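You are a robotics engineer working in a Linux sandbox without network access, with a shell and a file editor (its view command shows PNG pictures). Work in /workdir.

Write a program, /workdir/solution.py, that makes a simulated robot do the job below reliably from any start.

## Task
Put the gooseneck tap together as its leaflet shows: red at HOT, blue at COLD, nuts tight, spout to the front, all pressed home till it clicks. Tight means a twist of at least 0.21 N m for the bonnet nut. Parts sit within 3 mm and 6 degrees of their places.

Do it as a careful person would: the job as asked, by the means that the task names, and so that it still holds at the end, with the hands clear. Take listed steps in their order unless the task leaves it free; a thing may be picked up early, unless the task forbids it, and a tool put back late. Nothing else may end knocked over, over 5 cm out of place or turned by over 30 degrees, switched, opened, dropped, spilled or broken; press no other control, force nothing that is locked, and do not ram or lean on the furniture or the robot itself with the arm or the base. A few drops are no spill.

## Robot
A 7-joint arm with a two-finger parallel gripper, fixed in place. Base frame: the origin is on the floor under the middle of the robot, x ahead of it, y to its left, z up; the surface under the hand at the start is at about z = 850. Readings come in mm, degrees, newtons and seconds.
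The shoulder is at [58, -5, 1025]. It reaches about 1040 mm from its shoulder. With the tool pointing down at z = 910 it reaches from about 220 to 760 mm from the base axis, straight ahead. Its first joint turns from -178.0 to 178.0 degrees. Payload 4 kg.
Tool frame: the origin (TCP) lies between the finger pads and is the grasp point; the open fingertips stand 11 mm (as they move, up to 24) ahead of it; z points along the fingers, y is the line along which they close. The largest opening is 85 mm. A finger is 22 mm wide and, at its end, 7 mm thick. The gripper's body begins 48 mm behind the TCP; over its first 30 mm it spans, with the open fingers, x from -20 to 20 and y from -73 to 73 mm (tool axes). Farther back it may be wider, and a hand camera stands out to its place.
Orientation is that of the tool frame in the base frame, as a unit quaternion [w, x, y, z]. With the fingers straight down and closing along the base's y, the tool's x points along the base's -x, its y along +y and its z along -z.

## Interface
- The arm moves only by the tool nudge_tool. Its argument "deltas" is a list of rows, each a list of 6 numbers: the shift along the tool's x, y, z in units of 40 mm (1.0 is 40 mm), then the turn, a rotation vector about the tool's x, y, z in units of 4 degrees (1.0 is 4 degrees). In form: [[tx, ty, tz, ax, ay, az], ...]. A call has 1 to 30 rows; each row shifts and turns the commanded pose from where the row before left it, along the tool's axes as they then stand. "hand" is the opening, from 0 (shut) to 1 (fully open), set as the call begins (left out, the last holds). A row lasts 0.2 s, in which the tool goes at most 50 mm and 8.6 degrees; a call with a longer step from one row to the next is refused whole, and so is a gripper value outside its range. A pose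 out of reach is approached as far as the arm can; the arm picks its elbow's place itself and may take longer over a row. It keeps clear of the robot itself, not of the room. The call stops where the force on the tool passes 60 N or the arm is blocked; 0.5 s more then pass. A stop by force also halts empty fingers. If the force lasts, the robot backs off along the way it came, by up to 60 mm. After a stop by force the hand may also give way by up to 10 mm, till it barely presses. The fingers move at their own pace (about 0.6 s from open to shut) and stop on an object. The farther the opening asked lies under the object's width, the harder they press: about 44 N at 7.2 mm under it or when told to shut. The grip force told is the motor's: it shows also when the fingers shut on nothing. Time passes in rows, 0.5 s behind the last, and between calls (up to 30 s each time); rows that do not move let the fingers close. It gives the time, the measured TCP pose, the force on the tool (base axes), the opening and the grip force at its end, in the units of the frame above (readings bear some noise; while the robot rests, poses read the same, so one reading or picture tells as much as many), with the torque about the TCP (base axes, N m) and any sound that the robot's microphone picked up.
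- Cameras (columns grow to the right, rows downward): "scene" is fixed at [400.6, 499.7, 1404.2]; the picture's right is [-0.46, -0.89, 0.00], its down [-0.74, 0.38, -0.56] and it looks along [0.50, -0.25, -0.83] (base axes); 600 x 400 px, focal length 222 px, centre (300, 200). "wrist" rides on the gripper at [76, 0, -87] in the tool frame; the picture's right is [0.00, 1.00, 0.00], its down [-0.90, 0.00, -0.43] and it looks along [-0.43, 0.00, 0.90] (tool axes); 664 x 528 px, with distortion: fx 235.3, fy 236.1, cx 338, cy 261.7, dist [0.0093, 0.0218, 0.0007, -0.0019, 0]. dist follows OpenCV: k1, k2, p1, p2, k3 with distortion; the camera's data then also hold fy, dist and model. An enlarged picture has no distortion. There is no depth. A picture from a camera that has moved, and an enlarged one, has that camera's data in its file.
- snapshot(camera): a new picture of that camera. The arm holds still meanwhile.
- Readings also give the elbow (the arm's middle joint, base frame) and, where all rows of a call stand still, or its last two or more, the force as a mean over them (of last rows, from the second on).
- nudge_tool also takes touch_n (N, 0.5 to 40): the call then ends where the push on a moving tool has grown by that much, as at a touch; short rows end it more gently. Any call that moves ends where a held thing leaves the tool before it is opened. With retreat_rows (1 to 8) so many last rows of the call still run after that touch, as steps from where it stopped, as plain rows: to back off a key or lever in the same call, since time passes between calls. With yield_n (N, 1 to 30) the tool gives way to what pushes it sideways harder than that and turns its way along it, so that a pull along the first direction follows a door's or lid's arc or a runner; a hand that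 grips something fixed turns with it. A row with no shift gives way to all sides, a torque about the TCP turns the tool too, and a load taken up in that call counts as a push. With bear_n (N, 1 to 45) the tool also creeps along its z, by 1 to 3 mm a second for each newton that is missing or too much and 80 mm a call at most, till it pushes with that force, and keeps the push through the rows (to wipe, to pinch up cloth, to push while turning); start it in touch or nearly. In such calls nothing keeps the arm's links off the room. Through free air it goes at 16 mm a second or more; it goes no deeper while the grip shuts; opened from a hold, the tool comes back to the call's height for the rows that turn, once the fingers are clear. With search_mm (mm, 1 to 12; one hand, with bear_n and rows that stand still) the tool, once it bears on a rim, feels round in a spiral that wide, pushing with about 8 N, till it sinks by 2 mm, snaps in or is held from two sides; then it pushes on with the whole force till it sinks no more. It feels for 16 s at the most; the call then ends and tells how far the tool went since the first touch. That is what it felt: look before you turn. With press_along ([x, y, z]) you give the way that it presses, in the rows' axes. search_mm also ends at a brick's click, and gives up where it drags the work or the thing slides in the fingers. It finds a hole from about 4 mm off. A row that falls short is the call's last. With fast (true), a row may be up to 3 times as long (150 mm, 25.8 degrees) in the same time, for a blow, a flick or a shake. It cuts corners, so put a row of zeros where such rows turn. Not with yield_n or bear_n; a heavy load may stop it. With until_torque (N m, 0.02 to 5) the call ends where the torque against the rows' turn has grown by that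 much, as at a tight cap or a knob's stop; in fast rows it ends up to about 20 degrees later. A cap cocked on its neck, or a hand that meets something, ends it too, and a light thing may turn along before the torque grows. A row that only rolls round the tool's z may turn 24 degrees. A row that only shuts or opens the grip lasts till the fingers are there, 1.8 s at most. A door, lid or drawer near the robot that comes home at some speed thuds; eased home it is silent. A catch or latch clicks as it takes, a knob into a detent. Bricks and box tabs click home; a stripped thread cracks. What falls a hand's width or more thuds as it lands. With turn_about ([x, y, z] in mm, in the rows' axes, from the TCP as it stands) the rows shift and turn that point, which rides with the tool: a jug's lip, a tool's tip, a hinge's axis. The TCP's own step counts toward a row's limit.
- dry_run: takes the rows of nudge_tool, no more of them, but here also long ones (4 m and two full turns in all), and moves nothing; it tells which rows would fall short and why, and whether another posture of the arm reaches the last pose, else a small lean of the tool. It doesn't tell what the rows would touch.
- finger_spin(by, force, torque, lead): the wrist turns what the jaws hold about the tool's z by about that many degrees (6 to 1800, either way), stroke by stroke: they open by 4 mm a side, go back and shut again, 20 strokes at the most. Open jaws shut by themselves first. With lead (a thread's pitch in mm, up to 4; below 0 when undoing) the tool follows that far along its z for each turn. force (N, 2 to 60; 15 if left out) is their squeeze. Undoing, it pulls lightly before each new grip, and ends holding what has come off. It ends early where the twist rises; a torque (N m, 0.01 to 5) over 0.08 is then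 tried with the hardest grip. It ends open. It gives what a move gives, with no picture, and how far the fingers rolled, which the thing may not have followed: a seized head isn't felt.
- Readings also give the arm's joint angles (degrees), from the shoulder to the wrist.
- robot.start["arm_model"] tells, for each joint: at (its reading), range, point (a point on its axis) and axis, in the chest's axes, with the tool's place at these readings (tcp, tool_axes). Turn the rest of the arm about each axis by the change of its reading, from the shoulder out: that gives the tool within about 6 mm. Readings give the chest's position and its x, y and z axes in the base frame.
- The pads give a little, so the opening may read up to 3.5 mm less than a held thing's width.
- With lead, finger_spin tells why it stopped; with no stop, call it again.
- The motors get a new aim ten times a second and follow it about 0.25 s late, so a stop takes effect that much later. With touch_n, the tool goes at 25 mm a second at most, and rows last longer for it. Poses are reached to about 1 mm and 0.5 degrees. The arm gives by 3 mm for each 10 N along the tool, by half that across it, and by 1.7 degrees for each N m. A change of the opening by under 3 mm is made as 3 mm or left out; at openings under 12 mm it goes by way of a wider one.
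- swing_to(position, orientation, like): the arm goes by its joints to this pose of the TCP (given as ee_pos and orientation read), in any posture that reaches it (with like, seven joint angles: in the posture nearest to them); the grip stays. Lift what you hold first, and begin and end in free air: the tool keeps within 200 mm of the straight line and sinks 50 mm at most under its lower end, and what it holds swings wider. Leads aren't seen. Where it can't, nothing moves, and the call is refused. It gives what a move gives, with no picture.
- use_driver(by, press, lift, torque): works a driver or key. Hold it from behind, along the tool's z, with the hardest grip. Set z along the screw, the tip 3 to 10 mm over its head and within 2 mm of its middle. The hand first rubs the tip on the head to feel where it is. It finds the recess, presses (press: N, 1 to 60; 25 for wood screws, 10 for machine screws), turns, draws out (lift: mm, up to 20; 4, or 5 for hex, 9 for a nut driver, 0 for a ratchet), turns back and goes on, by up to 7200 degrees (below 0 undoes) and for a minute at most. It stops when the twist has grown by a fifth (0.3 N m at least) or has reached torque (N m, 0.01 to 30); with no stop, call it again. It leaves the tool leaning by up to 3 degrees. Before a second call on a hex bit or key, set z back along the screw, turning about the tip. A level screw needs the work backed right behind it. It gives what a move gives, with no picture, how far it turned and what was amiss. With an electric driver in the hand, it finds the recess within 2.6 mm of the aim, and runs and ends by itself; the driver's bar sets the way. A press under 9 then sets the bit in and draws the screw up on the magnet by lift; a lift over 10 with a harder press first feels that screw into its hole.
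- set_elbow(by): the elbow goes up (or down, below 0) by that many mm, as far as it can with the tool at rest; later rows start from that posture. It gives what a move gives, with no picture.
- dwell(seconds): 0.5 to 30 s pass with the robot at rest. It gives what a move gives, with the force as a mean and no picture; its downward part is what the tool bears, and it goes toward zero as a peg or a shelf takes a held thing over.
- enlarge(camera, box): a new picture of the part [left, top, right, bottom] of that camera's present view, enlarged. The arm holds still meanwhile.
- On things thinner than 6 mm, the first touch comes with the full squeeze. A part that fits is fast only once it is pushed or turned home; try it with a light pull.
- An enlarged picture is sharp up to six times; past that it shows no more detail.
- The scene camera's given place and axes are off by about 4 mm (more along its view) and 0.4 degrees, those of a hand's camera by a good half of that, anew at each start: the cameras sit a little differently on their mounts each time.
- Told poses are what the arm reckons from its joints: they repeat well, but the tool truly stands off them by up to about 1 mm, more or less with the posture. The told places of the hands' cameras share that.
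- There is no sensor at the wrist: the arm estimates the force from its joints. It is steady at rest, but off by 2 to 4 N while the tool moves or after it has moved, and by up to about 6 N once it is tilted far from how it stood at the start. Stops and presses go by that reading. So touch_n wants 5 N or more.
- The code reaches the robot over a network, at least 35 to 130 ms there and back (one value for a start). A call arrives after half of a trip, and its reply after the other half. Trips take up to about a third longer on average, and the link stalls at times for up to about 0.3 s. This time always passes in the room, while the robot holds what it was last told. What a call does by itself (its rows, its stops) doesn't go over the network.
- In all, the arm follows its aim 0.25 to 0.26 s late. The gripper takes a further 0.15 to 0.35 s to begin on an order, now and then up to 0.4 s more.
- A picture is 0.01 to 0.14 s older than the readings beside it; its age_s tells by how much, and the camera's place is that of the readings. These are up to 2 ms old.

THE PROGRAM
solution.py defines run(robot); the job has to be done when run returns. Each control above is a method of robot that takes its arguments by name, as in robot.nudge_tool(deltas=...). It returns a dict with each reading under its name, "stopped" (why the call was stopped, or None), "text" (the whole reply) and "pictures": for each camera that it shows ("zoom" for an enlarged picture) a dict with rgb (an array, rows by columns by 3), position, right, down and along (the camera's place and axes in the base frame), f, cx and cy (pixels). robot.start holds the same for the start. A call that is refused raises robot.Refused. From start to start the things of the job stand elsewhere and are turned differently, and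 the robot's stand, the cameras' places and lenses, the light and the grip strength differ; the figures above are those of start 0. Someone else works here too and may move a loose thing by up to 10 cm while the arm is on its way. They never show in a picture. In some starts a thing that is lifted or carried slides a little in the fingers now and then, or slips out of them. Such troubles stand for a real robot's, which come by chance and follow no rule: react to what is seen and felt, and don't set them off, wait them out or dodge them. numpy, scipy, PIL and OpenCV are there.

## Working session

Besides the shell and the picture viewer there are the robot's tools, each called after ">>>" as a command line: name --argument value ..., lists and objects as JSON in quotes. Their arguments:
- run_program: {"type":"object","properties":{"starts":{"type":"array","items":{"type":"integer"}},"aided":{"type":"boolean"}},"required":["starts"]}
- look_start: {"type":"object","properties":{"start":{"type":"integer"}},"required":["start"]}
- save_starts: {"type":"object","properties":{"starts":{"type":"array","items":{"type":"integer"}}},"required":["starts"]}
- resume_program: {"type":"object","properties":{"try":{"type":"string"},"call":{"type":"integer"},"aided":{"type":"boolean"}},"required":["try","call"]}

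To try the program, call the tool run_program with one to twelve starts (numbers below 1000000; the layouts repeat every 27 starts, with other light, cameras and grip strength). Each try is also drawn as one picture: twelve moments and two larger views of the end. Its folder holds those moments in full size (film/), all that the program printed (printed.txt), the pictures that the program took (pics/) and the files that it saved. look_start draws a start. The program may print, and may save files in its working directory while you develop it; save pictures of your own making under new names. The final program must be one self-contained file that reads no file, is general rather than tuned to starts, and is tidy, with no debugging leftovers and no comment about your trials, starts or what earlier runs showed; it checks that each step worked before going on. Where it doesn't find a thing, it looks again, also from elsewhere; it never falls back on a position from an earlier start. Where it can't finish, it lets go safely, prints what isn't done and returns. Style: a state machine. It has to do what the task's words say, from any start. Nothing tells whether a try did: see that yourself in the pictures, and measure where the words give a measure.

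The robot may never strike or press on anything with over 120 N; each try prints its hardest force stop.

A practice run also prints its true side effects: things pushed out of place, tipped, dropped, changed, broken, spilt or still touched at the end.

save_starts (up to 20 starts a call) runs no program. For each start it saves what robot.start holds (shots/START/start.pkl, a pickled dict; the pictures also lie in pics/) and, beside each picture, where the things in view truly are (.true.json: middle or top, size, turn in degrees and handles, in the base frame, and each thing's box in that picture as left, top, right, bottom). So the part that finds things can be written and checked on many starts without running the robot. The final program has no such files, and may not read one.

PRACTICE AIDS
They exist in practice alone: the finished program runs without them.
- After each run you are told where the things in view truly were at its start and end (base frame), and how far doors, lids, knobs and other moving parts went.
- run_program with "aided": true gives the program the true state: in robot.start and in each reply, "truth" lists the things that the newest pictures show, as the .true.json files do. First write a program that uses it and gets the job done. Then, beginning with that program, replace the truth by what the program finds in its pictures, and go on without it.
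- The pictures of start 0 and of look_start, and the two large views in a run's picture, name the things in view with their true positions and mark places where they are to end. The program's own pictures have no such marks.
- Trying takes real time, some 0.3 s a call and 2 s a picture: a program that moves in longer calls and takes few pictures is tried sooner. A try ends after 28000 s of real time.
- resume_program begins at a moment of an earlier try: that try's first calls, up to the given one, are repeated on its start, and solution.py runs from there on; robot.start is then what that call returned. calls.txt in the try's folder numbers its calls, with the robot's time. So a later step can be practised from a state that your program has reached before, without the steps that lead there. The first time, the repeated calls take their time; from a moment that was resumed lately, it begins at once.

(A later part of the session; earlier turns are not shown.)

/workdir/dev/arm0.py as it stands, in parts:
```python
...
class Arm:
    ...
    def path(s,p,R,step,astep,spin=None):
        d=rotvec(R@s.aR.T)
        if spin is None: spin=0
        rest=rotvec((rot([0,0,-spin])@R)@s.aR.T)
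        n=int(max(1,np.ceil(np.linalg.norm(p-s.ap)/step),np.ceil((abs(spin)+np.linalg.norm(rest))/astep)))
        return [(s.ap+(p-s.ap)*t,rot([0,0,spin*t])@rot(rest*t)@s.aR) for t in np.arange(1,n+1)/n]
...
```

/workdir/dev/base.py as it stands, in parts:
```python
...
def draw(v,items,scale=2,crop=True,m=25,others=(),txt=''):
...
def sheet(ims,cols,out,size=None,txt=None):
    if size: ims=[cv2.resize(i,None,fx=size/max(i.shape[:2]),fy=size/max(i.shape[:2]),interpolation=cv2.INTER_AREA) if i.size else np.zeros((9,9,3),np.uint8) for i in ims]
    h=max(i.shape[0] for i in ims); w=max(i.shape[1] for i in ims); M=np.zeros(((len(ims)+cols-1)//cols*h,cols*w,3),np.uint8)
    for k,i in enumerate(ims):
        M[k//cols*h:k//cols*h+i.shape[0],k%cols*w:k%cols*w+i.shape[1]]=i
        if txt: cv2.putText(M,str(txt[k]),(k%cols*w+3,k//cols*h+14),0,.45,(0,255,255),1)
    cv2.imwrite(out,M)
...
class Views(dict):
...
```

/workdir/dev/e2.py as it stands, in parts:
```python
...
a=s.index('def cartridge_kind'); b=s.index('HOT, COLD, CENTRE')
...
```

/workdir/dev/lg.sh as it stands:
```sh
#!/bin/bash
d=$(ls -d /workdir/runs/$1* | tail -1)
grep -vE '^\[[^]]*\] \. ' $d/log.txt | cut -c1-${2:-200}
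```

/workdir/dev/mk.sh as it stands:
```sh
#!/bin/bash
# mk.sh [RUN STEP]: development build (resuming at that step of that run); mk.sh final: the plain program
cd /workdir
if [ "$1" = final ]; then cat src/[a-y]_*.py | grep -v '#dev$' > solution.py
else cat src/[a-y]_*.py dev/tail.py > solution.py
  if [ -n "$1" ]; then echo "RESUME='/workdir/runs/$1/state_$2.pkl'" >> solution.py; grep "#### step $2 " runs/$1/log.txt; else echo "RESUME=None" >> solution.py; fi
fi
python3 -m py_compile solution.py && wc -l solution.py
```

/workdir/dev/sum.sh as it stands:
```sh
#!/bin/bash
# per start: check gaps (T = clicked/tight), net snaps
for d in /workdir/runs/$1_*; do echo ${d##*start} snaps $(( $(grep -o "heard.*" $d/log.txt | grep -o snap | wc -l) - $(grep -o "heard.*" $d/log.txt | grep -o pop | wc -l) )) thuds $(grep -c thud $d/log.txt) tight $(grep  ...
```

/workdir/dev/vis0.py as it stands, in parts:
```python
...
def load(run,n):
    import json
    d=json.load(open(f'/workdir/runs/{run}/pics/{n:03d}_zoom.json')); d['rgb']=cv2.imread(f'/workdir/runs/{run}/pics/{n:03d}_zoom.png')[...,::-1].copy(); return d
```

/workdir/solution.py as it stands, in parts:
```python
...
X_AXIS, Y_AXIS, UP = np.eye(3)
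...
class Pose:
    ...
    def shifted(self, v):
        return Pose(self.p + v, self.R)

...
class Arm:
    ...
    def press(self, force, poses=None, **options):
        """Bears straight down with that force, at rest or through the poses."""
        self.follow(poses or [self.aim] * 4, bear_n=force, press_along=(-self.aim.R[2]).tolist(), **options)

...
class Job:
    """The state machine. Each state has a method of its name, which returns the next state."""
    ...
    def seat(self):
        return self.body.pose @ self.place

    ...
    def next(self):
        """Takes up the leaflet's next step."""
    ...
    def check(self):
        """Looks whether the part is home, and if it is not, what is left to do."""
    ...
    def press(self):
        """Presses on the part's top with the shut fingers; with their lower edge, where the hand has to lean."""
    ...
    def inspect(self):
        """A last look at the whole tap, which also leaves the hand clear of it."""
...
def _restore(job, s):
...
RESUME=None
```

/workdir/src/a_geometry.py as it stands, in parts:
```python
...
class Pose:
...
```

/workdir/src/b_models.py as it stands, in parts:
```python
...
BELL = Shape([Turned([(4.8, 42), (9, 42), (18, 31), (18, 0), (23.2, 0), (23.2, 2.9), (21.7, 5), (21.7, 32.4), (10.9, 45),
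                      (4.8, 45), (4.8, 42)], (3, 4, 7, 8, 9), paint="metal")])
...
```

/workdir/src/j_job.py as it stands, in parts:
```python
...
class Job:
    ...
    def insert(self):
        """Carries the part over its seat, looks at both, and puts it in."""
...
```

```bash
cd /workdir; sort -k2 -n /tmp/memlog.txt | tail -1; pkill -f memlog; pkill -f 'sleep 20'; dev/sum.sh 028; dev/lg.sh 028_start60 190 | awk '/step 5/,0' | head -90
```

```text
04:28:59 2359
46 snaps 5 thuds 0 tight 0.51 0.56 gaps 0.1 -0.7 -0.3 0.1 -0.3 -0.3 0.0 0.2T -0.0T 0.1T 1.5 0.0T 0.1T 0.3T
47 snaps 5 thuds 0 tight 0.65 0.51 gaps -0.0 0. 0. 0.0 -0.2 -0.4 0.6 0.1T -0.1T 0.2T 0.2T 1.6 0.8T
49 snaps 5 thuds 0 tight 0.61 0.54 gaps 0.2 0.0 0.2 0.1 0.6 0.1 0.6 -0.4T 0.8T 1.7 0.4T 1.2 0.3T 0.3T
54 snaps 5 thuds 1 tight 0.5 0.48 gaps 0.1 0.3 -0.1 0.8 -0.0 -0.4 0.2 -0.0T 0.5T 0.3T 1.4T 1.5 0.2T
55 snaps 5 thuds 0 tight 0.7 0.52 gaps -0.2 0.2 0.2 0.2 -0.6 -0.2 0.3 -0.0T 1.6 0.4T 1.2 1.0T 1.2T 0.5T
56 snaps 5 thuds 0 tight 0.49 0.53 gaps 0.1 0.2 -0.0 4.7 0.0 -0.0 -0.1 0.0 0.0T 0.1T 0.3T 1.3T 0.5T
58 snaps 5 thuds 0 tight 0.58 0.51 gaps -0.1 0.2 -0.9 -0.2 -0.0 -0.4 0.3 0.1T 0.2T -0.0T -0.3T 1.3T
59 snaps 5 thuds 0 tight 0.68 0.53 gaps -0.3 0.0 -0.3 -0.3 -0.9 0.2 0.1 -0.2T 1.0 -0.1T -0.0T 0.5T 0.4T
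60 snaps 0 thuds 1 tight 0.47 0.46 gaps 0.2 0.3 0.0 -0.1 -0.0 0.3 -0.7 -0.7
62 snaps 5 thuds 0 tight 0.47 0.6 gaps -0.6 -0.0 -0.4 4.6 0.3 -0.2 -0.3 0.5 0.0T 0.7 -0.0T 0.4T 1.4 0.4T 0.4T
63 snaps 5 thuds 0 tight 0.48 0.52 gaps -0.1 1.4 -0.5 -0.2 -0.3 0.1 0.4 -0.1T 0.1T 0.8T -0.1T 1.7T
64 snaps 5 thuds 0 tight 0.56 0.47 gaps -0.3 0.2 0.2 4.1 -0.2 0.3 0.3 0.9 0.1T 0.4T 0.3T 0.4T 0.2T
[190 1447s] #### step 5 after call 190
[190 1447s] == LOCATE bell cover
[194 1455s] confirm bell cover 0.59 [665.3 486.8 876.6] 0.0 0.1 | truth off [-0.7 -1.2 -0.4] yaw -111.0 tilt 0
[194 1455s] == PICK bell cover
[196 1463s] plan 64 [-3.35 -1.09 28.91] -162 24 56.9 0 24
[198 1466s] still bell cover 0.61 [0. 0.75 0.] [0.11 0.32 0.] -0.0
[201 1474s] == SET_DOWN bell cover
[202 1475s] in hand [(0.66, ([0.1, 0., 0.2]), ([-0., -0.1, -0.3])), (0.67, ([0.8, 0., 0.1]), ([0., 0.5, -0.3])), (0.59, ([1.1, 0.2, 0.2]), ([-0.3, 1.1, -0.4]))]
[203 1478s] release [556.76 381.87 883.44] 24 0
[206 1485s] !! SETBACK SET_DOWN bell cover the part has slipped out
[206 1485s] == RECOVER bell cover
[209 1489s] == LOCATE bell cover
[213 1503s] confirm bell cover 0.62 [565.7 381.5 876.5] -0.2 0.1 | truth off [-100.3 -106.5 -0.5] yaw -111.0 tilt 0
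[213 1503s] == PICK bell cover
[215 1511s] plan 0 [0. 0. 32.16] -234 0 56.9 None 0
[217 1513s] still bell cover 0.64 [0. 0.75 0.] [-0.12 0.27 0.01] -0.0
[220 1520s] == INSERT bell cover
[221 1527s] !! SETBACK INSERT bell cover the arm was stopped on its way
[221 1527s] == RECOVER bell cover
[226 1534s] == LOCATE bell cover
[230 1551s] confirm bell cover 0.18 [564.7 110.1 873.4] -184.6 93.0 | truth off [-101.3 -377.9 -3.6] yaw -111.0 tilt 0
[234 1572s] find bell cover [(0.25, ([610., 133., 913.]), 93), (0.23, ([616., 135., 911.]), 93), (0.21, ([614., 101., 914.]), 93)]
[238 1598s] confirm bell cover 0.23 [611.1 151.9 910.4] -1.4 93.0 | truth off [-54.9 -336.1 33.4] yaw -111.0 tilt 0
[238 1606s] find bell cover [(0.22, ([596., 125., 913.]), 131), (0.21, ([614., 101., 914.]), 93), (0.19, ([405., 138., 872.]), 90)]
[242 1641s] confirm bell cover 0.19 [611. 123.8 911.] -7.3 97.0 | truth off [-55. -364.2 34.] yaw -111.0 tilt 0
[242 1651s] find bell cover [(0.21, ([614., 101., 914.]), 93), (0.19, ([405., 138., 872.]), 90), (0.18, ([614., 96., 914.]), 93)]
[246 1683s] confirm bell cover 0.2 [622.3 91.3 912.4] -0.2 131.0 | truth off [-43.7 -396.7 35.4] yaw -111.0 tilt 0
[246 1692s] find bell cover [(0.19, ([405., 138., 872.]), 90), (0.17, ([616., 152., 910.]), 93), (0.16, ([614., 116., 912.]), 93)]
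[262 1805s] find bell cover [(0.06, ([550., 206., 871.]), 93), (0.04, ([549., 195., 874.]), 93), (0.03, ([545., 127., 871.]), 93)]
[262 1805s] !! SETBACK LOCATE bell cover the bell cover is not to be found
[262 1805s] == RECOVER bell cover
[265 1825s] == CHECK bell cover
[269 1832s] confirm tap body 0.68 [613.2 137.7 901.2] -93.1 0.0 | truth off [-0.8 -0.3 16.2] yaw -93.0 tilt 0
[269 1833s] check again 0.09 [0.36 0.03 -0.45]
[274 1855s] check 0.19 [0.08 -3.99 0.32] 11.9 0.3 False False
[274 1855s] == LOCATE bell cover
[278 1874s] confirm bell cover 0.72 [619.5 81.2 872.6] -0.2 9.2 | truth off [-46.5 -406.8 -4.4] yaw -111.0 tilt 0
[278 1874s] == PICK bell cover
[278 1877s] !! SETBACK PICK bell cover there is no way to grip the bell cover
[278 1877s] == RECOVER bell cover
[281 1880s] == LOCATE bell cover
[287 1907s] confirm bell cover 0.5 [612.3 83.1 872.7] -3.5 10.2 | truth off [-53.7 -404.9 -4.3] yaw -111.0 tilt 0
[287 1907s] == PICK bell cover
[287 1910s] !! SETBACK PICK bell cover there is no way to grip the bell cover
[287 1910s] == RECOVER bell cover
[292 1923s] == LOCATE bell cover
[296 1954s] confirm bell cover 0.53 [612.3 80.2 873.] -4.7 16.5 | truth off [-53.7 -407.8 -4.] yaw -111.0 tilt 0
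[296 1954s] == PICK bell cover
[296 1955s] !! SETBACK PICK bell cover there is no way to grip the bell cover
[296 1955s] == RECOVER bell cover
[315 2055s] find bell cover [(0.45, ([466., 547., 876.]), 93), (0.01, ([541., 71., 871.]), 93), (0.0, ([544., 138., 873.]), 93)]
[315 2055s] == LOCATE bell cover
[319 2086s] confirm bell cover 0.24 [462.4 558.3 881.9] -3.0 81.2 | truth off [-130.6 32.3 4.9] yaw 137.0 tilt 0
[323 2105s] find bell cover [(0.14, ([473., 557., 877.]), 93), (0.09, ([596., 594., 871.]), 93), (0.08, ([553., 599., 872.]), 93)]
[339 2174s] find bell cover [(0.16, ([777., -333., 872.]), 131), (0.06, ([550., 204., 869.]), 93), (0.06, ([544., 116., 870.]), 93)]
[339 2174s] !! SETBACK LOCATE bell cover the bell cover is not to be found
[339 2174s] == RECOVER bell cover
[342 2193s] == CHECK bell cover
[346 2199s] confirm tap body 0.66 [613. 137.6 901.2] -93.1 0.0 | truth off [-1. -0.4 16.2] yaw -93.0 tilt 0
[346 2199s] check again 0.1 [0.68 0.33 1.15]
[351 2213s] check 0.19 [1.97 -2.38 -0.77] 7.8 0.0 False False
[351 2213s] == LOCATE bell cover
[356 2227s] confirm bell cover 0.59 [620.8 87.1 873.5] 0.5 10.0 | truth off [-45.2 -400.9 -3.5] yaw -111.0 tilt 0
[356 2227s] == PICK bell cover
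[356 2229s] !! SETBACK PICK bell cover there is no way to grip the bell cover
[356 2229s] == RECOVER bell cover
[362 2241s] == LOCATE bell cover
[366 2257s] confirm bell cover 0.33 [638.9 65. 897.6] 87.0 92.9 | truth off [-27.1 -423. 20.6] yaw -111.0 tilt 0
[370 2276s] confirm bell cover 0.25 [636.6 66.3 896.8] 87.0 96.4 | truth off [-29.4 -421.7 19.8] yaw -111.0 tilt 0
[374 2295s] find bell cover [(0.3, ([566., -50., 876.]), 93), (0.27, ([651., -55., 876.]), 93), (0.18, ([624., -54., 876.]), 93)]
[378 2313s] confirm bell cover 0.13 [583.2 -11.5 870.3] -268.1 93.0 | truth off [-82.8 -499.5 -6.7] yaw -111.0 tilt 0
[378 2321s] find bell cover [(0.27, ([651., -55., 876.]), 93), (0.18, ([624., -54., 876.]), 93), (0.17, ([613., 125., 912.]), 97)]
[382 2344s] confirm bell cover 0.27 [653.9 -51.7 872.9] -183.3 92.9 | truth off [-12.1 -539.7 -4.1] yaw -111.0 tilt 0
[382 2352s] find bell cover [(0.18, ([624., -54., 876.]), 93), (0.17, ([613., 125., 912.]), 97), (0.15, ([740., 62., 870.]), 93)]
[398 2419s] find bell cover [(0.0, ([543., 94., 872.]), 93), (-0.01, ([544., 140., 874.]), 93), (-0.01, ([543., 99., 872.]), 93)]
[398 2419s] !! SETBACK LOCATE bell cover the bell cover is not to be found
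[398 2419s] == RECOVER bell cover
[401 2436s] == CHECK bell cover
[405 2442s] confirm tap body 0.67 [613. 137.6 901.2] -93.2 0.0 | truth off [-1. -0.4 16.2] yaw -93.0 tilt 0
[405 2442s] check again 0.07 [0.22 0.06 -2.07]
[409 2455s] check 0.18 [3.03 -2.05 -0.72] 3.6 0.0 False False
[409 2455s] == LOCATE bell cover
[413 2472s] confirm bell cover 0.46 [611.5 78.3 866.1] -0.1 15.7 | truth off [-54.5 -409.7 -10.9] yaw -111.0 tilt 0
[413 2472s] == PICK bell cover
[413 2472s] !! SETBACK PICK bell cover there is no way to grip the bell cover
[413 2472s] == RECOVER bell cover
[416 2478s] == LOCATE bell cover
[420 2492s] confirm bell cover 0.6 [618.4 79.9 873.2] -5.1 25.2 | truth off [-47.6 -408.1 -3.8] yaw -111.0 tilt 0
[420 2492s] == PICK bell cover
[420 2492s] !! SETBACK PICK bell cover there is no way to grip the bell cover
```

View /workdir/runs/028_start60/film.png

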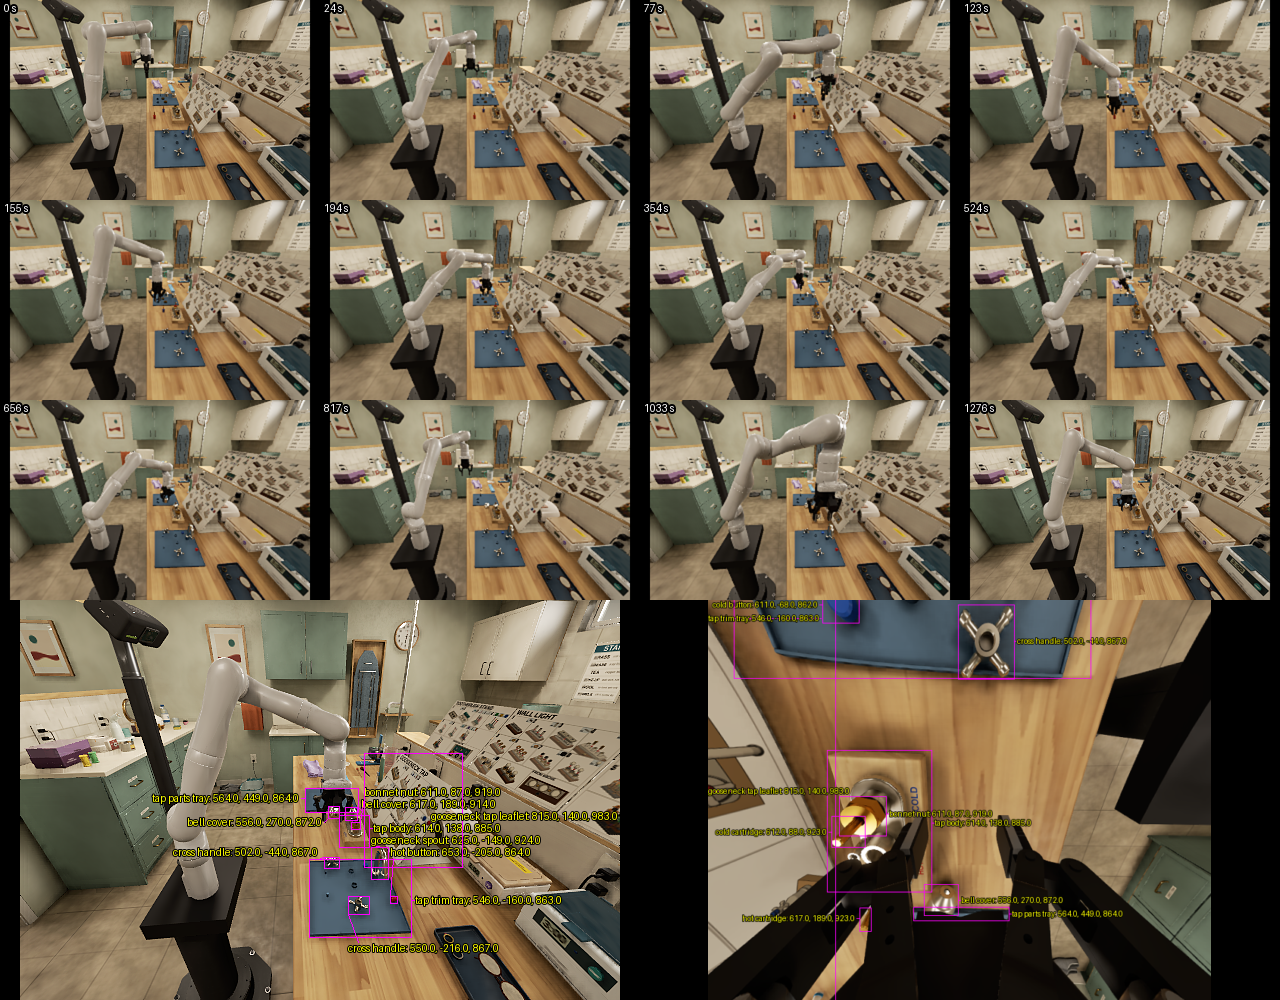

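```bash
cd /workdir; for s in 54 55 56 58 63; do echo "=== $s"; grep -E "heard|#### step (7|8|9|10|11)|pressed to|touch at|\] check |== PRESS" runs/028_start$s/log.txt | awk '/step 8/,0' | sed -E 's/yaw=.*F=/F=/; s/M=.*q=\[[^]]*\]//' | cut -c1-200; done
```

```text
=== 54
[309 1684s] #### step 8 after call 309
[329 1739s] touch at gap 1.7 [-0.08 0.06 1.67]
[331 1745s] . nudge_ {deltas: 4, bear_n: 30.0} p=[522.8 151. 970.8] F=[-7.9 -2.1 28.5]  ['heard: snap']
[331 1745s] pressed to gap -0.5 [0.2 0.44 -0.52] 2
[338 1773s] check 0.59 [0.06 0.28 0.56] 0.1 0.2 True False
[338 1773s] #### step 9 after call 338
[357 1816s] touch at gap 1.7 [0.85 0.22 1.75]
[358 1819s] . nudge_ {deltas: 4, bear_n: 22.0} p=[573.2 239.9 965.6] F=[-6.3 -0.8 20.2]  ['heard: snap']
[358 1819s] pressed to gap 0.4 [0.68 0.34 0.45] 3
[365 1847s] check 0.56 [0.02 0.05 0.39] 0.2 0.7 True False
[365 1847s] #### step 10 after call 365
[450 2061s] touch at gap 4.4 [0.31 -0.32 4.42]
[451 2064s] touch at gap 1.7 [0.08 -0.11 1.72]
[453 2070s] pressed to gap 1.4 [0.25 -0.12 1.41] 3
[455 2075s] . nudge_ {deltas: 2, hand: 0.3} p=[523.8 151.5 989.2] F=[-1.5 0. 0.]  ['heard: snap']
[460 2088s] check again 0.65 [0.3 0.06 1.8]
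[467 2109s] check 0.64 [0.18 -0.06 1.42] 0.7 0.0 True False
[467 2109s] #### step 11 after call 467
[527 2238s] touch at gap 1.7 [-0.27 0.54 1.73]
[529 2245s] pressed to gap 1.4 [0.13 -0.16 1.43] 4
[536 2259s] check 0.71 [0.24 0.1 1.54] 0.3 0.0 False False
[536 2259s] == PRESS cold button
[541 2274s] . nudge_ {deltas: 4, bear_n: 35} p=[574. 239.9 996.4] F=[-7.8 -2.5 33.9]  ['heard: snap']
[546 2287s] check 0.69 [-0.27 0.16 0.22] 0.5 0.0 True False
=== 55
[281 1675s] #### step 8 after call 281
[299 1714s] touch at gap 1.8 [-0.39 0.22 1.77]
[301 1720s] pressed to gap 1.2 [-0.09 -0.16 1.18] 1
[308 1739s] check 0.6 [-0.11 0.02 1.64] 0.1 0.3 False False
[308 1739s] == PRESS cross handle
[314 1758s] . nudge_ {deltas: 4, bear_n: 35} p=[605.4 40.9 988.] F=[-10.3 -1.8 34.3]  ['heard: snap']
[319 1781s] check 0.59 [-0.04 0.26 0.47] 0.3 0.4 True False
[319 1781s] #### step 9 after call 319
[337 1824s] touch at gap 1.5 [-0.03 0.59 1.46]
[339 1831s] pressed to gap 0.8 [-0.34 -0.74 0.76] 2
[346 1855s] check 0.53 [-0.11 -0.14 1.2] 0.1 0.7 False False
[346 1855s] == PRESS cross handle
[352 1875s] . nudge_ {deltas: 4, bear_n: 35} p=[548.1 124.8 988.1] F=[-11.1 -1.3 35.4]  ['heard: snap']
[357 1889s] check 0.53 [-0.14 0.24 1.07] 0.0 0.3 True False
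[357 1889s] #### step 10 after call 357
[375 1936s] touch at gap 1.9 [0.06 -0.4 1.87]
[376 1939s] . nudge_ {deltas: 4, bear_n: 22.0} p=[608.8 36.7 992.4] F=[-5.4 1. 20.9]  ['heard: pop']
[377 1943s] . nudge_ {deltas: 4, bear_n: 25.0} p=[608.8 36.7 992.3] F=[-7. 0.8 25.2]  ['heard: snap']
[377 1943s] pressed to gap 1.5 [-0.56 -0.59 1.45] 3
[379 1947s] . nudge_ {deltas: 2, hand: 0.29} p=[608.7 36.9 991.7] F=[-0.4 1.2 0.1]  ['heard: snap']
[384 1965s] check 0.65 [-0.18 -0.03 1.22] 0.4 0.0 True False
[384 1965s] #### step 11 after call 384
[403 2014s] touch at gap 1.3 [0.43 0.13 1.28]
[404 2017s] . nudge_ {deltas: 4, bear_n: 22.0} p=[547.8 125.2 989.3] F=[-4.5 -0.1 21.6]  ['heard: snap']
[404 2017s] pressed to gap 0.3 [0.42 -0.05 0.28] 5
[411 2037s] check 0.7 [-0.24 0.36 0.57] 0.7 0.1 True False
=== 56
[273 1559s] #### step 8 after call 273
[291 1603s] touch at gap 1.9 [0.22 -0.72 1.92]
[292 1606s] . nudge_ {deltas: 4, bear_n: 22.0} p=[595.7 158.7 966.6] F=[-2.3 -2.3 19.8]  ['heard: snap']
[292 1606s] pressed to gap 0.4 [-0.16 0.64 0.42] 2
[299 1625s] check 0.53 [-0.08 0.36 0.13] 0.1 0.3 True False
[299 1625s] #### step 9 after call 299
[317 1668s] touch at gap 1.7 [0.15 -0.41 1.66]
[319 1674s] . nudge_ {deltas: 4, bear_n: 30.0} p=[570.8 59.6 967.6] F=[-6. -2.7 29.5]  ['heard: snap']
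[319 1674s] pressed to gap 0.7 [-0.45 -0.33 0.66] 3
[326 1689s] check 0.62 [-0.01 -0.23 0.32] 0.1 0.6 True False
[326 1689s] #### step 10 after call 326
[383 1843s] touch at gap 1.8 [-0.42 0.12 1.82]
[384 1846s] . nudge_ {deltas: 4, bear_n: 22.0} p=[595.7 158.6 991.6] F=[-3.8 -2. 21.1]  ['heard: pop']
[385 1849s] . nudge_ {deltas: 4, bear_n: 25.0} p=[595.7 158.6 991.6] F=[-4.6 -2.8 25.5]  ['heard: snap']
[385 1849s] pressed to gap 1.3 [-0.55 0.51 1.32] 3
[387 1853s] . nudge_ {deltas: 2, hand: 0.29} p=[595.8 158.6 991.2] F=[-0.3 -0.3 0.6]  ['heard: snap']
[392 1867s] check 0.66 [-0.29 0.48 1.31] 0.3 0.0 True False
[392 1867s] #### step 11 after call 392
[450 2027s] touch at gap 1.6 [-0.07 -0.08 1.6]
[451 2030s] . nudge_ {deltas: 4, bear_n: 22.0} p=[570.5 59.9 989.6] F=[-4.5 -2.6 21.4]  ['heard: snap']
[451 2030s] pressed to gap 0.6 [0.06 -0.02 0.6] 5
[458 2049s] check 0.77 [-0.04 -0.3 0.54] 0.2 0.0 True False
=== 58
[257 1533s] #### step 8 after call 257
[277 1579s] touch at gap 1.4 [-0.04 0.17 1.41]
[279 1586s] . nudge_ {deltas: 4, bear_n: 30.0} p=[563.9 187.6 969.7] F=[-5.9 -3.2 25.8]  ['heard: snap']
[279 1586s] pressed to gap -2.4 [0.09 0.21 -2.39] 2
[287 1613s] check 0.48 [-0.27 -0.22 0.27] 0.7 0.5 True False
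[287 1613s] #### step 9 after call 287
[306 1654s] touch at gap 2.1 [-0.08 -0.81 2.15]
[307 1658s] . nudge_ {deltas: 4, bear_n: 22.0} p=[471. 230.2 966.8] F=[-2.9 -5.4 20.6]  ['heard: pop, snap']
[308 1661s] . nudge_ {deltas: 4, bear_n: 30.0} p=[470.9 230.2 966.7] F=[-5.4 -8. 30.4]  ['heard: snap']
[308 1661s] pressed to gap 0.9 [-0.46 0.19 0.85] 3
[315 1682s] check 0.58 [-0.03 0.18 -0.05] 0.2 0.7 True False
[315 1682s] #### step 10 after call 315
[333 1737s] touch at gap 3.5 [-0.16 -0.01 3.54]
[334 1740s] touch at gap 3.5 [-0.16 -0.01 3.54]
[335 1746s] . nudge_ {deltas: 4, bear_n: 12, search_mm: 4} p=[563.2 188.1 989.6] F=[1.2 -1.4 0.5]  stopped in row 4: it sank and bears again, or is held from t ['the tool went since the first touch: [
[336 1748s] touch at gap -0.3 [-0.91 -0.08 -0.26]
[336 1748s] pressed to gap -0.3 [0.84 0.35 -0.26] 4
[343 1775s] check 0.64 [0.06 -0.02 -0.31] 0.3 0.0 True False
[343 1775s] #### step 11 after call 343
[362 1823s] touch at gap 1.8 [0.38 0.08 1.79]
[364 1830s] pressed to gap 1.5 [-0.18 -0.62 1.48] 4
[366 1835s] . nudge_ {deltas: 2, hand: 0.29} p=[471.7 230.1 989.8] F=[2.6 -2. -1.5]  ['heard: snap']
[371 1852s] check again 0.69 [-0.22 -0.01 1.93]
[377 1865s] check 0.68 [-0.03 -0.02 1.33] 0.6 0.0 True False
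=== 63
[261 1610s] #### step 8 after call 261
[281 1654s] touch at gap 1.6 [0.29 -0.55 1.64]
[282 1658s] . nudge_ {deltas: 4, bear_n: 22.0} p=[496.7 -50.5 967.1] F=[-4.8 0.2 20.5]  ['heard: snap']
[282 1658s] pressed to gap 0.3 [0.13 -0.71 0.34] 2
[289 1676s] check 0.6 [0.09 -0.2 0.11] 0.1 0.9 True False
[289 1676s] #### step 9 after call 289
[307 1722s] touch at gap 1.1 [-0.03 0.38 1.07]
[308 1726s] . nudge_ {deltas: 4, bear_n: 22.0} p=[598.9 -49.2 966.] F=[-4. 0.6 19.7]  ['heard: snap']
[308 1726s] pressed to gap -0.3 [0.44 0.49 -0.33] 3
[315 1750s] check 0.6 [-0.11 0.08 0.85] 0.2 0.5 True False
[315 1750s] #### step 10 after call 315
[375 1932s] touch at gap 1.4 [-0.19 -0.23 1.36]
[376 1936s] . nudge_ {deltas: 4, bear_n: 22.0} p=[496.8 -50.4 989.9] F=[-6.7 0. 22.3]  ['heard: snap']
[376 1936s] pressed to gap -0.0 [-0.25 0.03 -0.04] 4
[383 1959s] check 0.66 [-0.02 -0.15 -0.15] 0.5 0.1 True False
[383 1959s] #### step 11 after call 383
[438 2109s] touch at gap 1.4 [-0.14 0.07 1.4]
[440 2116s] pressed to gap 1.1 [0.52 0.27 1.1] 4
[442 2121s] . nudge_ {deltas: 2, hand: 0.29} p=[599.1 -49.3 990.4] F=[0.3 -1.3 0.2]  ['heard: snap']
[447 2131s] check 0.77 [0.23 0.19 1.76] 0.5 0.0 True False
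```

```bash
cd /workdir; grep -l "" runs/02[0-7]*/log.txt | while read f; do grep -E "hand: 0\.[0-9]+\}.*heard: .*snap" $f | cut -c1-60 | sed "s|^|$(dirname $f | xargs basename) |"; done; dev/mk.sh 028_start63 11; cat >> solution.py <<'E'
def run(robot):
    s = pickle.load(open(RESUME, 'rb'))
    robot.start.setdefault('arm_model', s['model']); robot.start['pictures'] = dict(wrist=s['lens'])
    job = Job(robot); _restore(job, s); job.next(); job.part.pose = job.seat.shifted(UP * 1.3); job.arm.clicks = -5
    job.press(); job.arm.clicks = 5; job.check(); job.inspect()
E
sed -n 440,446p runs/028_start63/calls.txt
```

```text
025_start37 [446 1910s] . nudge_ {deltas: 2, hand: 0.29} p=[626.4 188.8 
[383 1959s] #### step 11 after call 383
2033 solution.py
440 1099.7 s nudge_tool
441 1101.1 s nudge_tool
442 1102.5 s nudge_tool
443 1103.8 s nudge_tool
444 1105.3 s nudge_tool
445 1105.4 s enlarge
446 1107.3 s nudge_tool
```

>>> resume_program --try "028_start63" --call 443

```text
start 63: the program ran to its end; ended at 1129 s after 15 calls; force stops 0; side effects: none; picture: runs/029_start63/film.png
truly, at the start (base frame, mm): tap body middle [548.0, -49.0, 885.0], turned 1.0 degrees; hot cartridge middle [470.0, 109.0, 881.0], turned 88.0 degrees; bell cover middle [595.0, 407.0, 877.0], turned 61.0 degrees; cold cartridge middle [409.0, 336.0, 881.0], turned -180.0 degrees; bell cover middle [644.0, 241.0, 877.0], turned 178.0 degrees; drain pull rod middle [521.0, 385.0, 894.0], turned -93.0 degrees; bonnet nut middle [553.0, 238.0, 862.0], turned -93.0 degrees; cross handle middle [530.0, -188.0, 867.0], turned 34.0 degrees; hot button middle [535.0, -340.0, 862.0], turned 104.0 degrees; bonnet nut middle [546.0, 320.0, 862.0], turned 143.0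 degrees; cross handle middle [461.0, -306.0, 867.0], turned 24.0 degrees; cold button middle [462.0, -243.0, 862.0], turned 10.0 degrees; gooseneck spout middle [634.0, -243.0, 924.0], turned -3.0 degrees; tap parts tray middle [557.0, 313.0, 864.0], turned -93.0 degrees
truly, at the end (base frame, mm): tap body middle [548.0, -49.0, 885.0], turned 1.0 degrees; bell cover middle [599.0, -49.0, 914.0], turned 61.0 degrees; bell cover middle [498.0, -49.0, 914.0], turned 179.0 degrees; drain pull rod middle [547.0, -29.0, 931.0], turned -89.0 degrees; cross handle middle [599.0, -48.0, 952.0], turned 1.0 degrees; hot button middle [497.0, -50.0, 966.0], turned -1.0 degrees; cross handle middle [497.0, -50.0, 952.0], turned 0.0 degrees; cold button middle [600.0, -48.0, 967.0], turned 135.0 degrees; gooseneck spout middle [549.0, -81.0, 962.0], turned 1.0 degrees; gooseneck tap leaflet middle [815.0, 40.0, 983.0], turned -90.0 degrees; tap trim tray middle [555.0, -255.0, 863.0], turned -93.0 degrees; tap parts tray middle [557.0, 313.0, 864.0], turned -93.0 degrees
truly, parts that move: saturday lid of the weekly pill box turns from 0 (shut) to 120 (open) degrees: -0 at the start, -0 to -0 on the way, -0 at the end; friday lid of the weekly pill box turns from 0 (shut) to 120 (open) degrees: -0 at the start, -0 to -0 on the way, -0 at the end; uv sanitizer start button slides from 0 (shut) to 3 (open) mm: -0 at the start, -0 to -0 on the way, -0 at the end
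The tap is put together.
```

```bash
cd /workdir; cut -c1-260 runs/029_start63/log.txt;  grep -E "^\[(43[5-9]|44[0-3]) " runs/028_start63/log.txt | cut -c1-240; echo; grep -E "heard|#### step (7|8|9|10|11)|pressed to|touch at|\] check |== PRESS" runs/025_start37/log.txt | awk '/step 8/,0' | sed -E 's/yaw=.*F=/F=/; s/M=.*q=\[[^]]*\]//' | cut -c1-200
```

```text
[-1 1068s] #### step 11 after call 0
[1 1069s] . nudge_ {deltas: 2, hand: 0.0} p=[599.3 -49.1 1011.2] yaw=54 tilt=0.2 F=[0.7 -1.6 -1.3] M=[0.28 0.12 0.01] w=0.0/33.2 q=[-5 33 1 67 0 80 -120] 
[2 1071s] . nudge_ {deltas: 3} p=[599. -49.2 1017.4] yaw=54 tilt=0.2 F=[0.7 -1.6 -1.9] M=[0.28 0.19 0.] w=0.0/33.0 q=[-5 33 1 66 0 81 -120] 
[3 1074s] . nudge_ {deltas: 9, touch_n: 7} p=[599.3 -49.5 997.7] yaw=54 tilt=0.3 F=[-1. -1. 3.1] M=[0.04 0.25 -0.05] w=0.0/36.7 q=[-5 34 1 69 -1 77 -120] 
[4 1078s] . nudge_ {deltas: 4, bear_n: 25} p=[599.2 -49.5 997.4] yaw=54 tilt=0.7 F=[-5.9 -0.7 24.8] M=[0.11 0.36 -0.02] w=0.0/37.4 q=[-5 33 1 69 -1 77 -120] 
[5 1081s] . nudge_ {deltas: 4, bear_n: 35} p=[599.1 -49.5 997.3] yaw=54 tilt=1.2 F=[-6.7 -0.5 34.6] M=[0.13 0.36 -0.03] w=0.0/36.8 q=[-5 33 1 70 -1 76 -120] 
[6 1084s] . nudge_ {deltas: 4, bear_n: 45} p=[599. -49.6 997.2] yaw=54 tilt=1.4 F=[-10. -0.2 44.9] M=[0.14 0.48 -0.02] w=0.0/37.2 q=[-5 33 1 70 -1 75 -120] 
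[7 1087s] . nudge_ {deltas: 3} p=[599.4 -49.6 997.5] yaw=54 tilt=0.4 F=[-4. -0.1 17.4] M=[0.13 0.28 -0.01] w=0.0/36.8 q=[-4 34 2 69 -1 77 -120] 
[8 1089s] . nudge_ {deltas: 4} p=[630.9 -61.1 1043.4] yaw=54 tilt=0.5 F=[0.4 -1. -3.] M=[0.12 0.18 -0.06] w=0.0/33.4 q=[-5 38 2 52 -1 90 -119] 
[9 1090s] . picture [574. -50. 935.] 80 from [586. -118. 1128.]
[10 1092s] . nudge_ {deltas: 6} p=[578.4 41.1 1055.3] yaw=34 tilt=0.2 F=[0.2 -1.3 0.2] M=[0.19 0.23 0.05] w=0.0/33.6 q=[8 29 7 66 -3 85 -148] 
[11 1092s] . picture [574. -50. 935.] 80 from [516. 3. 1140.]
[11 1096s] confirm tap body 0.51 [548. -66.1 940.1] 0.5 0.0 | truth off [-0. -17.1 55.1] yaw 1.0 tilt 0
[11 1096s] check 0.77 [0.32 0.18 1.6] 0.3 0.0 True False
[12 1101s] . nudge_ {deltas: 6} p=[515. 12. 1155.9] yaw=34 tilt=0.3 F=[-0.1 -0.8 -1.1] M=[0.2 0.02 -0.01] w=0.0/33.4 q=[6 20 8 62 -2 98 -145] 
[13 1102s] . picture [548. -65. 960.] 100 from [453. -25. 1240.]
[14 1105s] . nudge_ {deltas: 19} p=[575.6 2.4 1155.5] yaw=-206 tilt=0.1 F=[1.1 -0.3 -1.8] M=[0.06 0.34 -0.11] w=0.0/33.8 q=[-6 31 -15 46 8 104 -30] 
[15 1106s] . picture [548. -65. 960.] 100 from [639. -32. 1240.]
[15 1110s] confirm tap body 0.56 [548.2 -66.3 940.1] 0.6 0.0 | truth off [0.2 -17.3 55.1] yaw 1.0 tilt 0
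[435 2103s] . nudge_ {deltas: 2} p=[598.7 -49.7 1011.9] yaw=55 tilt=0.1 F=[0.1 -0.4 -0.5] M=[0.01 0.07 -0.11] w=17.6/47.2 q=[-6 33 0 67 0 80 -120] 
[436 2104s] . nudge_ {deltas: 4, touch_n: 7} p=[598.7 -49.7 999.9] yaw=54 tilt=0.1 F=[0.5 -1.2 0.] M=[0.16 0.21 0.05] w=17.6/46.5 q=[-5 34 0 68 0 78 -120] 
[437 2105s] . nudge_ {deltas: 2} p=[598.8 -49.7 999.1] yaw=54 tilt=0.1 F=[0.3 -1.3 -0.3] M=[0.19 0.2 0.05] w=17.6/46.7 q=[-5 34 0 69 0 78 -120] 
[437 2105s] at entry [0.16 0.29 9.1] 0.0
[438 2109s] . nudge_ {deltas: 6, touch_n: 6} p=[598.7 -49.3 991.4] yaw=54 tilt=0.3 F=[0. -1.3 5.] M=[0.23 0.26 0.03] w=17.6/46.9 q=[-5 34 0 70 0 76 -120] 
[438 2109s] touch at gap 1.4 [-0.14 0.07 1.4]
[439 2112s] . nudge_ {deltas: 4, bear_n: 22.0} p=[598.7 -49.2 991.3] yaw=54 tilt=0.6 F=[-4.8 -1. 21.2] M=[0.23 0.42 0.02] w=17.6/46.8 q=[-5 34 0 70 0 76 -120] 
[440 2116s] . nudge_ {deltas: 4, bear_n: 25.0} p=[598.8 -49.1 991.1] yaw=54 tilt=0.8 F=[-6.1 -0.8 25.7] M=[0.22 0.45 0.03] w=17.6/46.9 q=[-5 34 0 70 0 75 -120] 
[440 2116s] pressed to gap 1.1 [0.52 0.27 1.1] 4
[441 2119s] . nudge_ {deltas: 4, bear_n: 1.5} p=[599. -49. 991.4] yaw=54 tilt=0.2 F=[0.1 -1.2 2.8] M=[0.22 0.18 0.03] w=17.6/46.6 q=[-5 34 0 70 0 76 -120] 
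[442 2121s] . nudge_ {deltas: 2, hand: 0.29} p=[599.1 -49.3 990.4] yaw=54 tilt=0.2 F=[0.3 -1.3 0.2] M=[0.2 0.2 0.08] w=25.1/0.1 q=[-5 34 0 70 0 76 -120] ['heard: snap']
[443 2122s] . nudge_ {deltas: 3} p=[599.3 -49.2 1011.3] yaw=54 tilt=0.2 F=[0.6 -1.5 -1.4] M=[0.23 0.13 0.02] w=25.7/0.0 q=[-5 33 1 67 0 80 -120] 
[443 2122s] == CHECK cold button

[348 1610s] #### step 8 after call 348
[368 1664s] touch at gap 1.6 [-0.17 -0.16 1.59]
[370 1671s] . nudge_ {deltas: 4, bear_n: 30.0} p=[626. 188.8 966.3] F=[-6.3 -2.8 27.8]  ['heard: snap']
[370 1671s] pressed to gap 0.4 [-0.43 -0.21 0.39] 1
[377 1701s] check 0.56 [-0.23 -0.25 0.48] 0.4 1.0 True False
[377 1701s] #### step 9 after call 377
[416 1819s] . nudge_ {deltas: 9, touch_n: 6} p=[681.5 101.4 970.] F=[0.1 -0.3 5.5]  ['heard: pop']
[416 1819s] touch at gap 1.7 [-0.1 0.3 1.66]
[417 1822s] . nudge_ {deltas: 4, bear_n: 22.0} p=[681.4 101.7 969.8] F=[-2.2 -1.7 20.7]  ['heard: snap']
[417 1822s] pressed to gap 1.5 [0.01 0.38 1.46] 1
[424 1847s] check 0.57 [0.12 0.56 1.44] 0.4 0.1 True False
[424 1847s] #### step 10 after call 424
[442 1899s] touch at gap 1.5 [0.16 0.24 1.47]
[444 1904s] pressed to gap 1.2 [-0.05 0.72 1.18] 0
[446 1910s] . nudge_ {deltas: 2, hand: 0.29} p=[626.4 188.8 989.5] F=[1.3 -0.2 1.4]  ['heard: snap']
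[451 1923s] check 0.71 [-0. -0.16 1.47] 0.7 0.0 False False
[451 1923s] == PRESS hot button
[462 1962s] check 0.67 [-0.11 -0.06 1.7] 0.4 0.0 False False
[462 1962s] == PRESS hot button
[473 2006s] check 0.69 [-0.13 -0.05 1.11] 0.4 0.0 False False
[473 2006s] #### step 11 after call 473
[492 2062s] touch at gap 1.7 [0.18 -0.25 1.68]
[494 2069s] pressed to gap 1.4 [0.21 0.69 1.44] 0
[501 2087s] check 0.78 [-0.1 0.31 1.56] 0.5 0.1 False False
[501 2087s] == PRESS cold button
[509 2106s] check 0.76 [-0.08 0.41 1.4] 0.7 0.0 False False
[509 2106s] == PRESS cold button
[520 2130s] check 0.74 [-0.16 0.11 1.7] 0.4 0.0 False False
```

```bash
cd /workdir; grep -E "^\[(20[3-9]|22[0-6]) " runs/028_start60/log.txt | sed -E 's/M=.*w=/w=/; s/q=\[[^]]*\]//' | cut -c1-260; grep -E "find " runs/028_start60/log.txt | head -12 | cut -c1-170; python - <<'E'
import sys; sys.path.insert(0,'dev')
from base import *
V=Views('028_start60')
ns=[n for n in sorted(V.info) if 228<=n<=262]
print(ns)
ims=[]
for n in [232,234]+ns[-6:-2]:
    v=V[n]; ims.append(draw(v,[(BELL,Pose((556,270,850)))],1,False))
sheet(ims,3,'/tmp/a.png',560,[232,234]+ns[-6:-2])
E
```

```text
[203 1478s] . nudge_ {deltas: 9} p=[557. 381.7 966.9] yaw=-210 tilt=23.6 F=[2.6 0.3 -1.1] w=44.9/51.4  
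[203 1478s] release [556.76 381.87 883.44] 24 0
[204 1481s] . nudge_ {deltas: 6} p=[556.7 381.7 923.6] yaw=-210 tilt=23.7 F=[1.3 1.8 -1.6] w=44.9/51.7  
[205 1483s] . nudge_ {deltas: 15, touch_n: 7} p=[556. 386.2 920.6] yaw=-210 tilt=23.7 F=[-0.1 3.9 10.8] w=22.8/12.3  stopped in row 7: the force on the tool changed by as much a 
[206 1485s] . nudge_ {deltas: 14, touch_n: 7} p=[554.7 386.7 925.3] yaw=-210 tilt=23.4 F=[-0.9 1. 2.2] w=0.0/41.9  stopped in row 1: the force on the tool changed by as much a 
[206 1485s] !! SETBACK SET_DOWN bell cover the part has slipped out
[206 1485s] == RECOVER bell cover
[207 1486s] . nudge_ {deltas: 2} p=[554.7 386.7 925.3] yaw=-210 tilt=23.5 F=[-1.1 1.1 2.4] w=0.0/42.4  
[208 1488s] . nudge_ {deltas: 2, hand: 0.6} p=[555.4 386.6 924.] yaw=-210 tilt=23.5 F=[0.9 0.9 -0.1] w=51.5/0.0  
[209 1489s] . nudge_ {deltas: 4} p=[555. 386.9 960.4] yaw=-210 tilt=23.5 F=[2.7 0.9 -0.8] w=51.5/0.2  
[209 1489s] == LOCATE bell cover
[220 1520s] . nudge_ {deltas: 7} p=[565.7 381. 969.6] yaw=-234 tilt=0.1 F=[1.1 0.6 -1.7] w=45.2/51.8  
[220 1520s] == INSERT bell cover
[221 1527s] . nudge_ {deltas: 30} p=[540.1 118.6 1000.2] yaw=-207 tilt=0.2 F=[1.9 0.3 -1.5] w=0.0/41.6  stopped in row 22: the held thing left the tool; the command ['heard: thud']
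[221 1527s] !! SETBACK INSERT bell cover the arm was stopped on its way
[221 1527s] == RECOVER bell cover
[222 1528s] . nudge_ {deltas: 2} p=[540. 118.7 1000.1] yaw=-206 tilt=0.2 F=[1.8 0.4 -1.4] w=0.0/42.2  
[223 1529s] . nudge_ {deltas: 2, hand: 0.6} p=[540. 118.7 1000.1] yaw=-206 tilt=0.2 F=[1.9 0.3 -1.3] w=51.2/0.1  
[224 1530s] . nudge_ {deltas: 2} p=[540. 118.7 1000.1] yaw=-206 tilt=0.2 F=[1.8 0.3 -1.4] w=51.2/0.0  
[225 1531s] . nudge_ {deltas: 9} p=[439.6 97.3 1200.3] yaw=-207 tilt=0.1 F=[2.1 1.7 -0.9] w=51.2/0.1  
[226 1534s] . swing_ {position: [420.0, 60.0, 1200.0]} p=[420.1 60.2 1200.2] yaw=-150 tilt=0.3 F=[1.8 0.5 -2.5] w=51.2/0.0  
[226 1534s] == LOCATE bell cover
[18 167s] find tap body [(0.56, ([610., 139., 885.]), 0), (0.52, ([610., 139., 885.]), 0), (0.27, ([609., 89., 885.]), 0)]
[32 322s] find parts tray [(0.82, ([563., 448., 863.]), 0), (0.45, ([563., 448., 863.]), 0), (0.44, ([558., 445., 863.]), 0)]
[32 449s] find trim tray [(0.55, ([545., -160., 862.]), 0), (0.34, ([545., -160., 862.]), 0), (0.32, ([553., 445., 862.]), 0)]
[32 486s] find spout [(0.58, ([624., -149., 922.]), 2), (0.38, ([634., -149., 923.]), 2)]
[32 487s] find pull rod [(0.63, ([529., 520., 893.]), 1)]
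[32 530s] find bell cover [(0.76, ([593., 525., 875.]), 3), (0.7, ([665., 486., 875.]), 4), (0.31, ([532., 451., 877.]), 0)]
[32 550s] find cold cartridge [(0.56, ([519., 211., 881.]), 0), (0.37, ([518., 213., 878.]), 0), (0.32, ([609., -68., 885.]), 0)]
[32 567s] find hot cartridge [(0.44, ([437., 125., 882.]), 0), (0.23, ([648., -205., 885.]), 0), (-0.18, ([724., -309., 882.]), 0)]
[32 629s] find cross handle [(0.53, ([548., -216., 867.]), 0), (0.48, ([501., -44., 868.]), 0), (0.15, ([485., -43., 867.]), 0)]
[32 673s] find bonnet nut [(0.87, ([543., 448., 860.]), 0), (0.85, ([559., 373., 861.]), 0), (0.61, ([540., 446., 861.]), 0)]
[32 714s] find cold button [(0.68, ([609., -68., 863.]), 0), (0.62, ([610., -70., 864.]), 51), (0.57, ([609., -68., 867.]), 180)]
[32 760s] find hot button [(0.59, ([651., -205., 864.]), 166), (0.55, ([650., -205., 862.]), 0), (0.48, ([651., -207., 863.]), 51)]
[228, 230, 232, 234, 236, 238, 240, 242, 244, 246, 248, 250, 252, 254, 256, 258, 260, 262]
```

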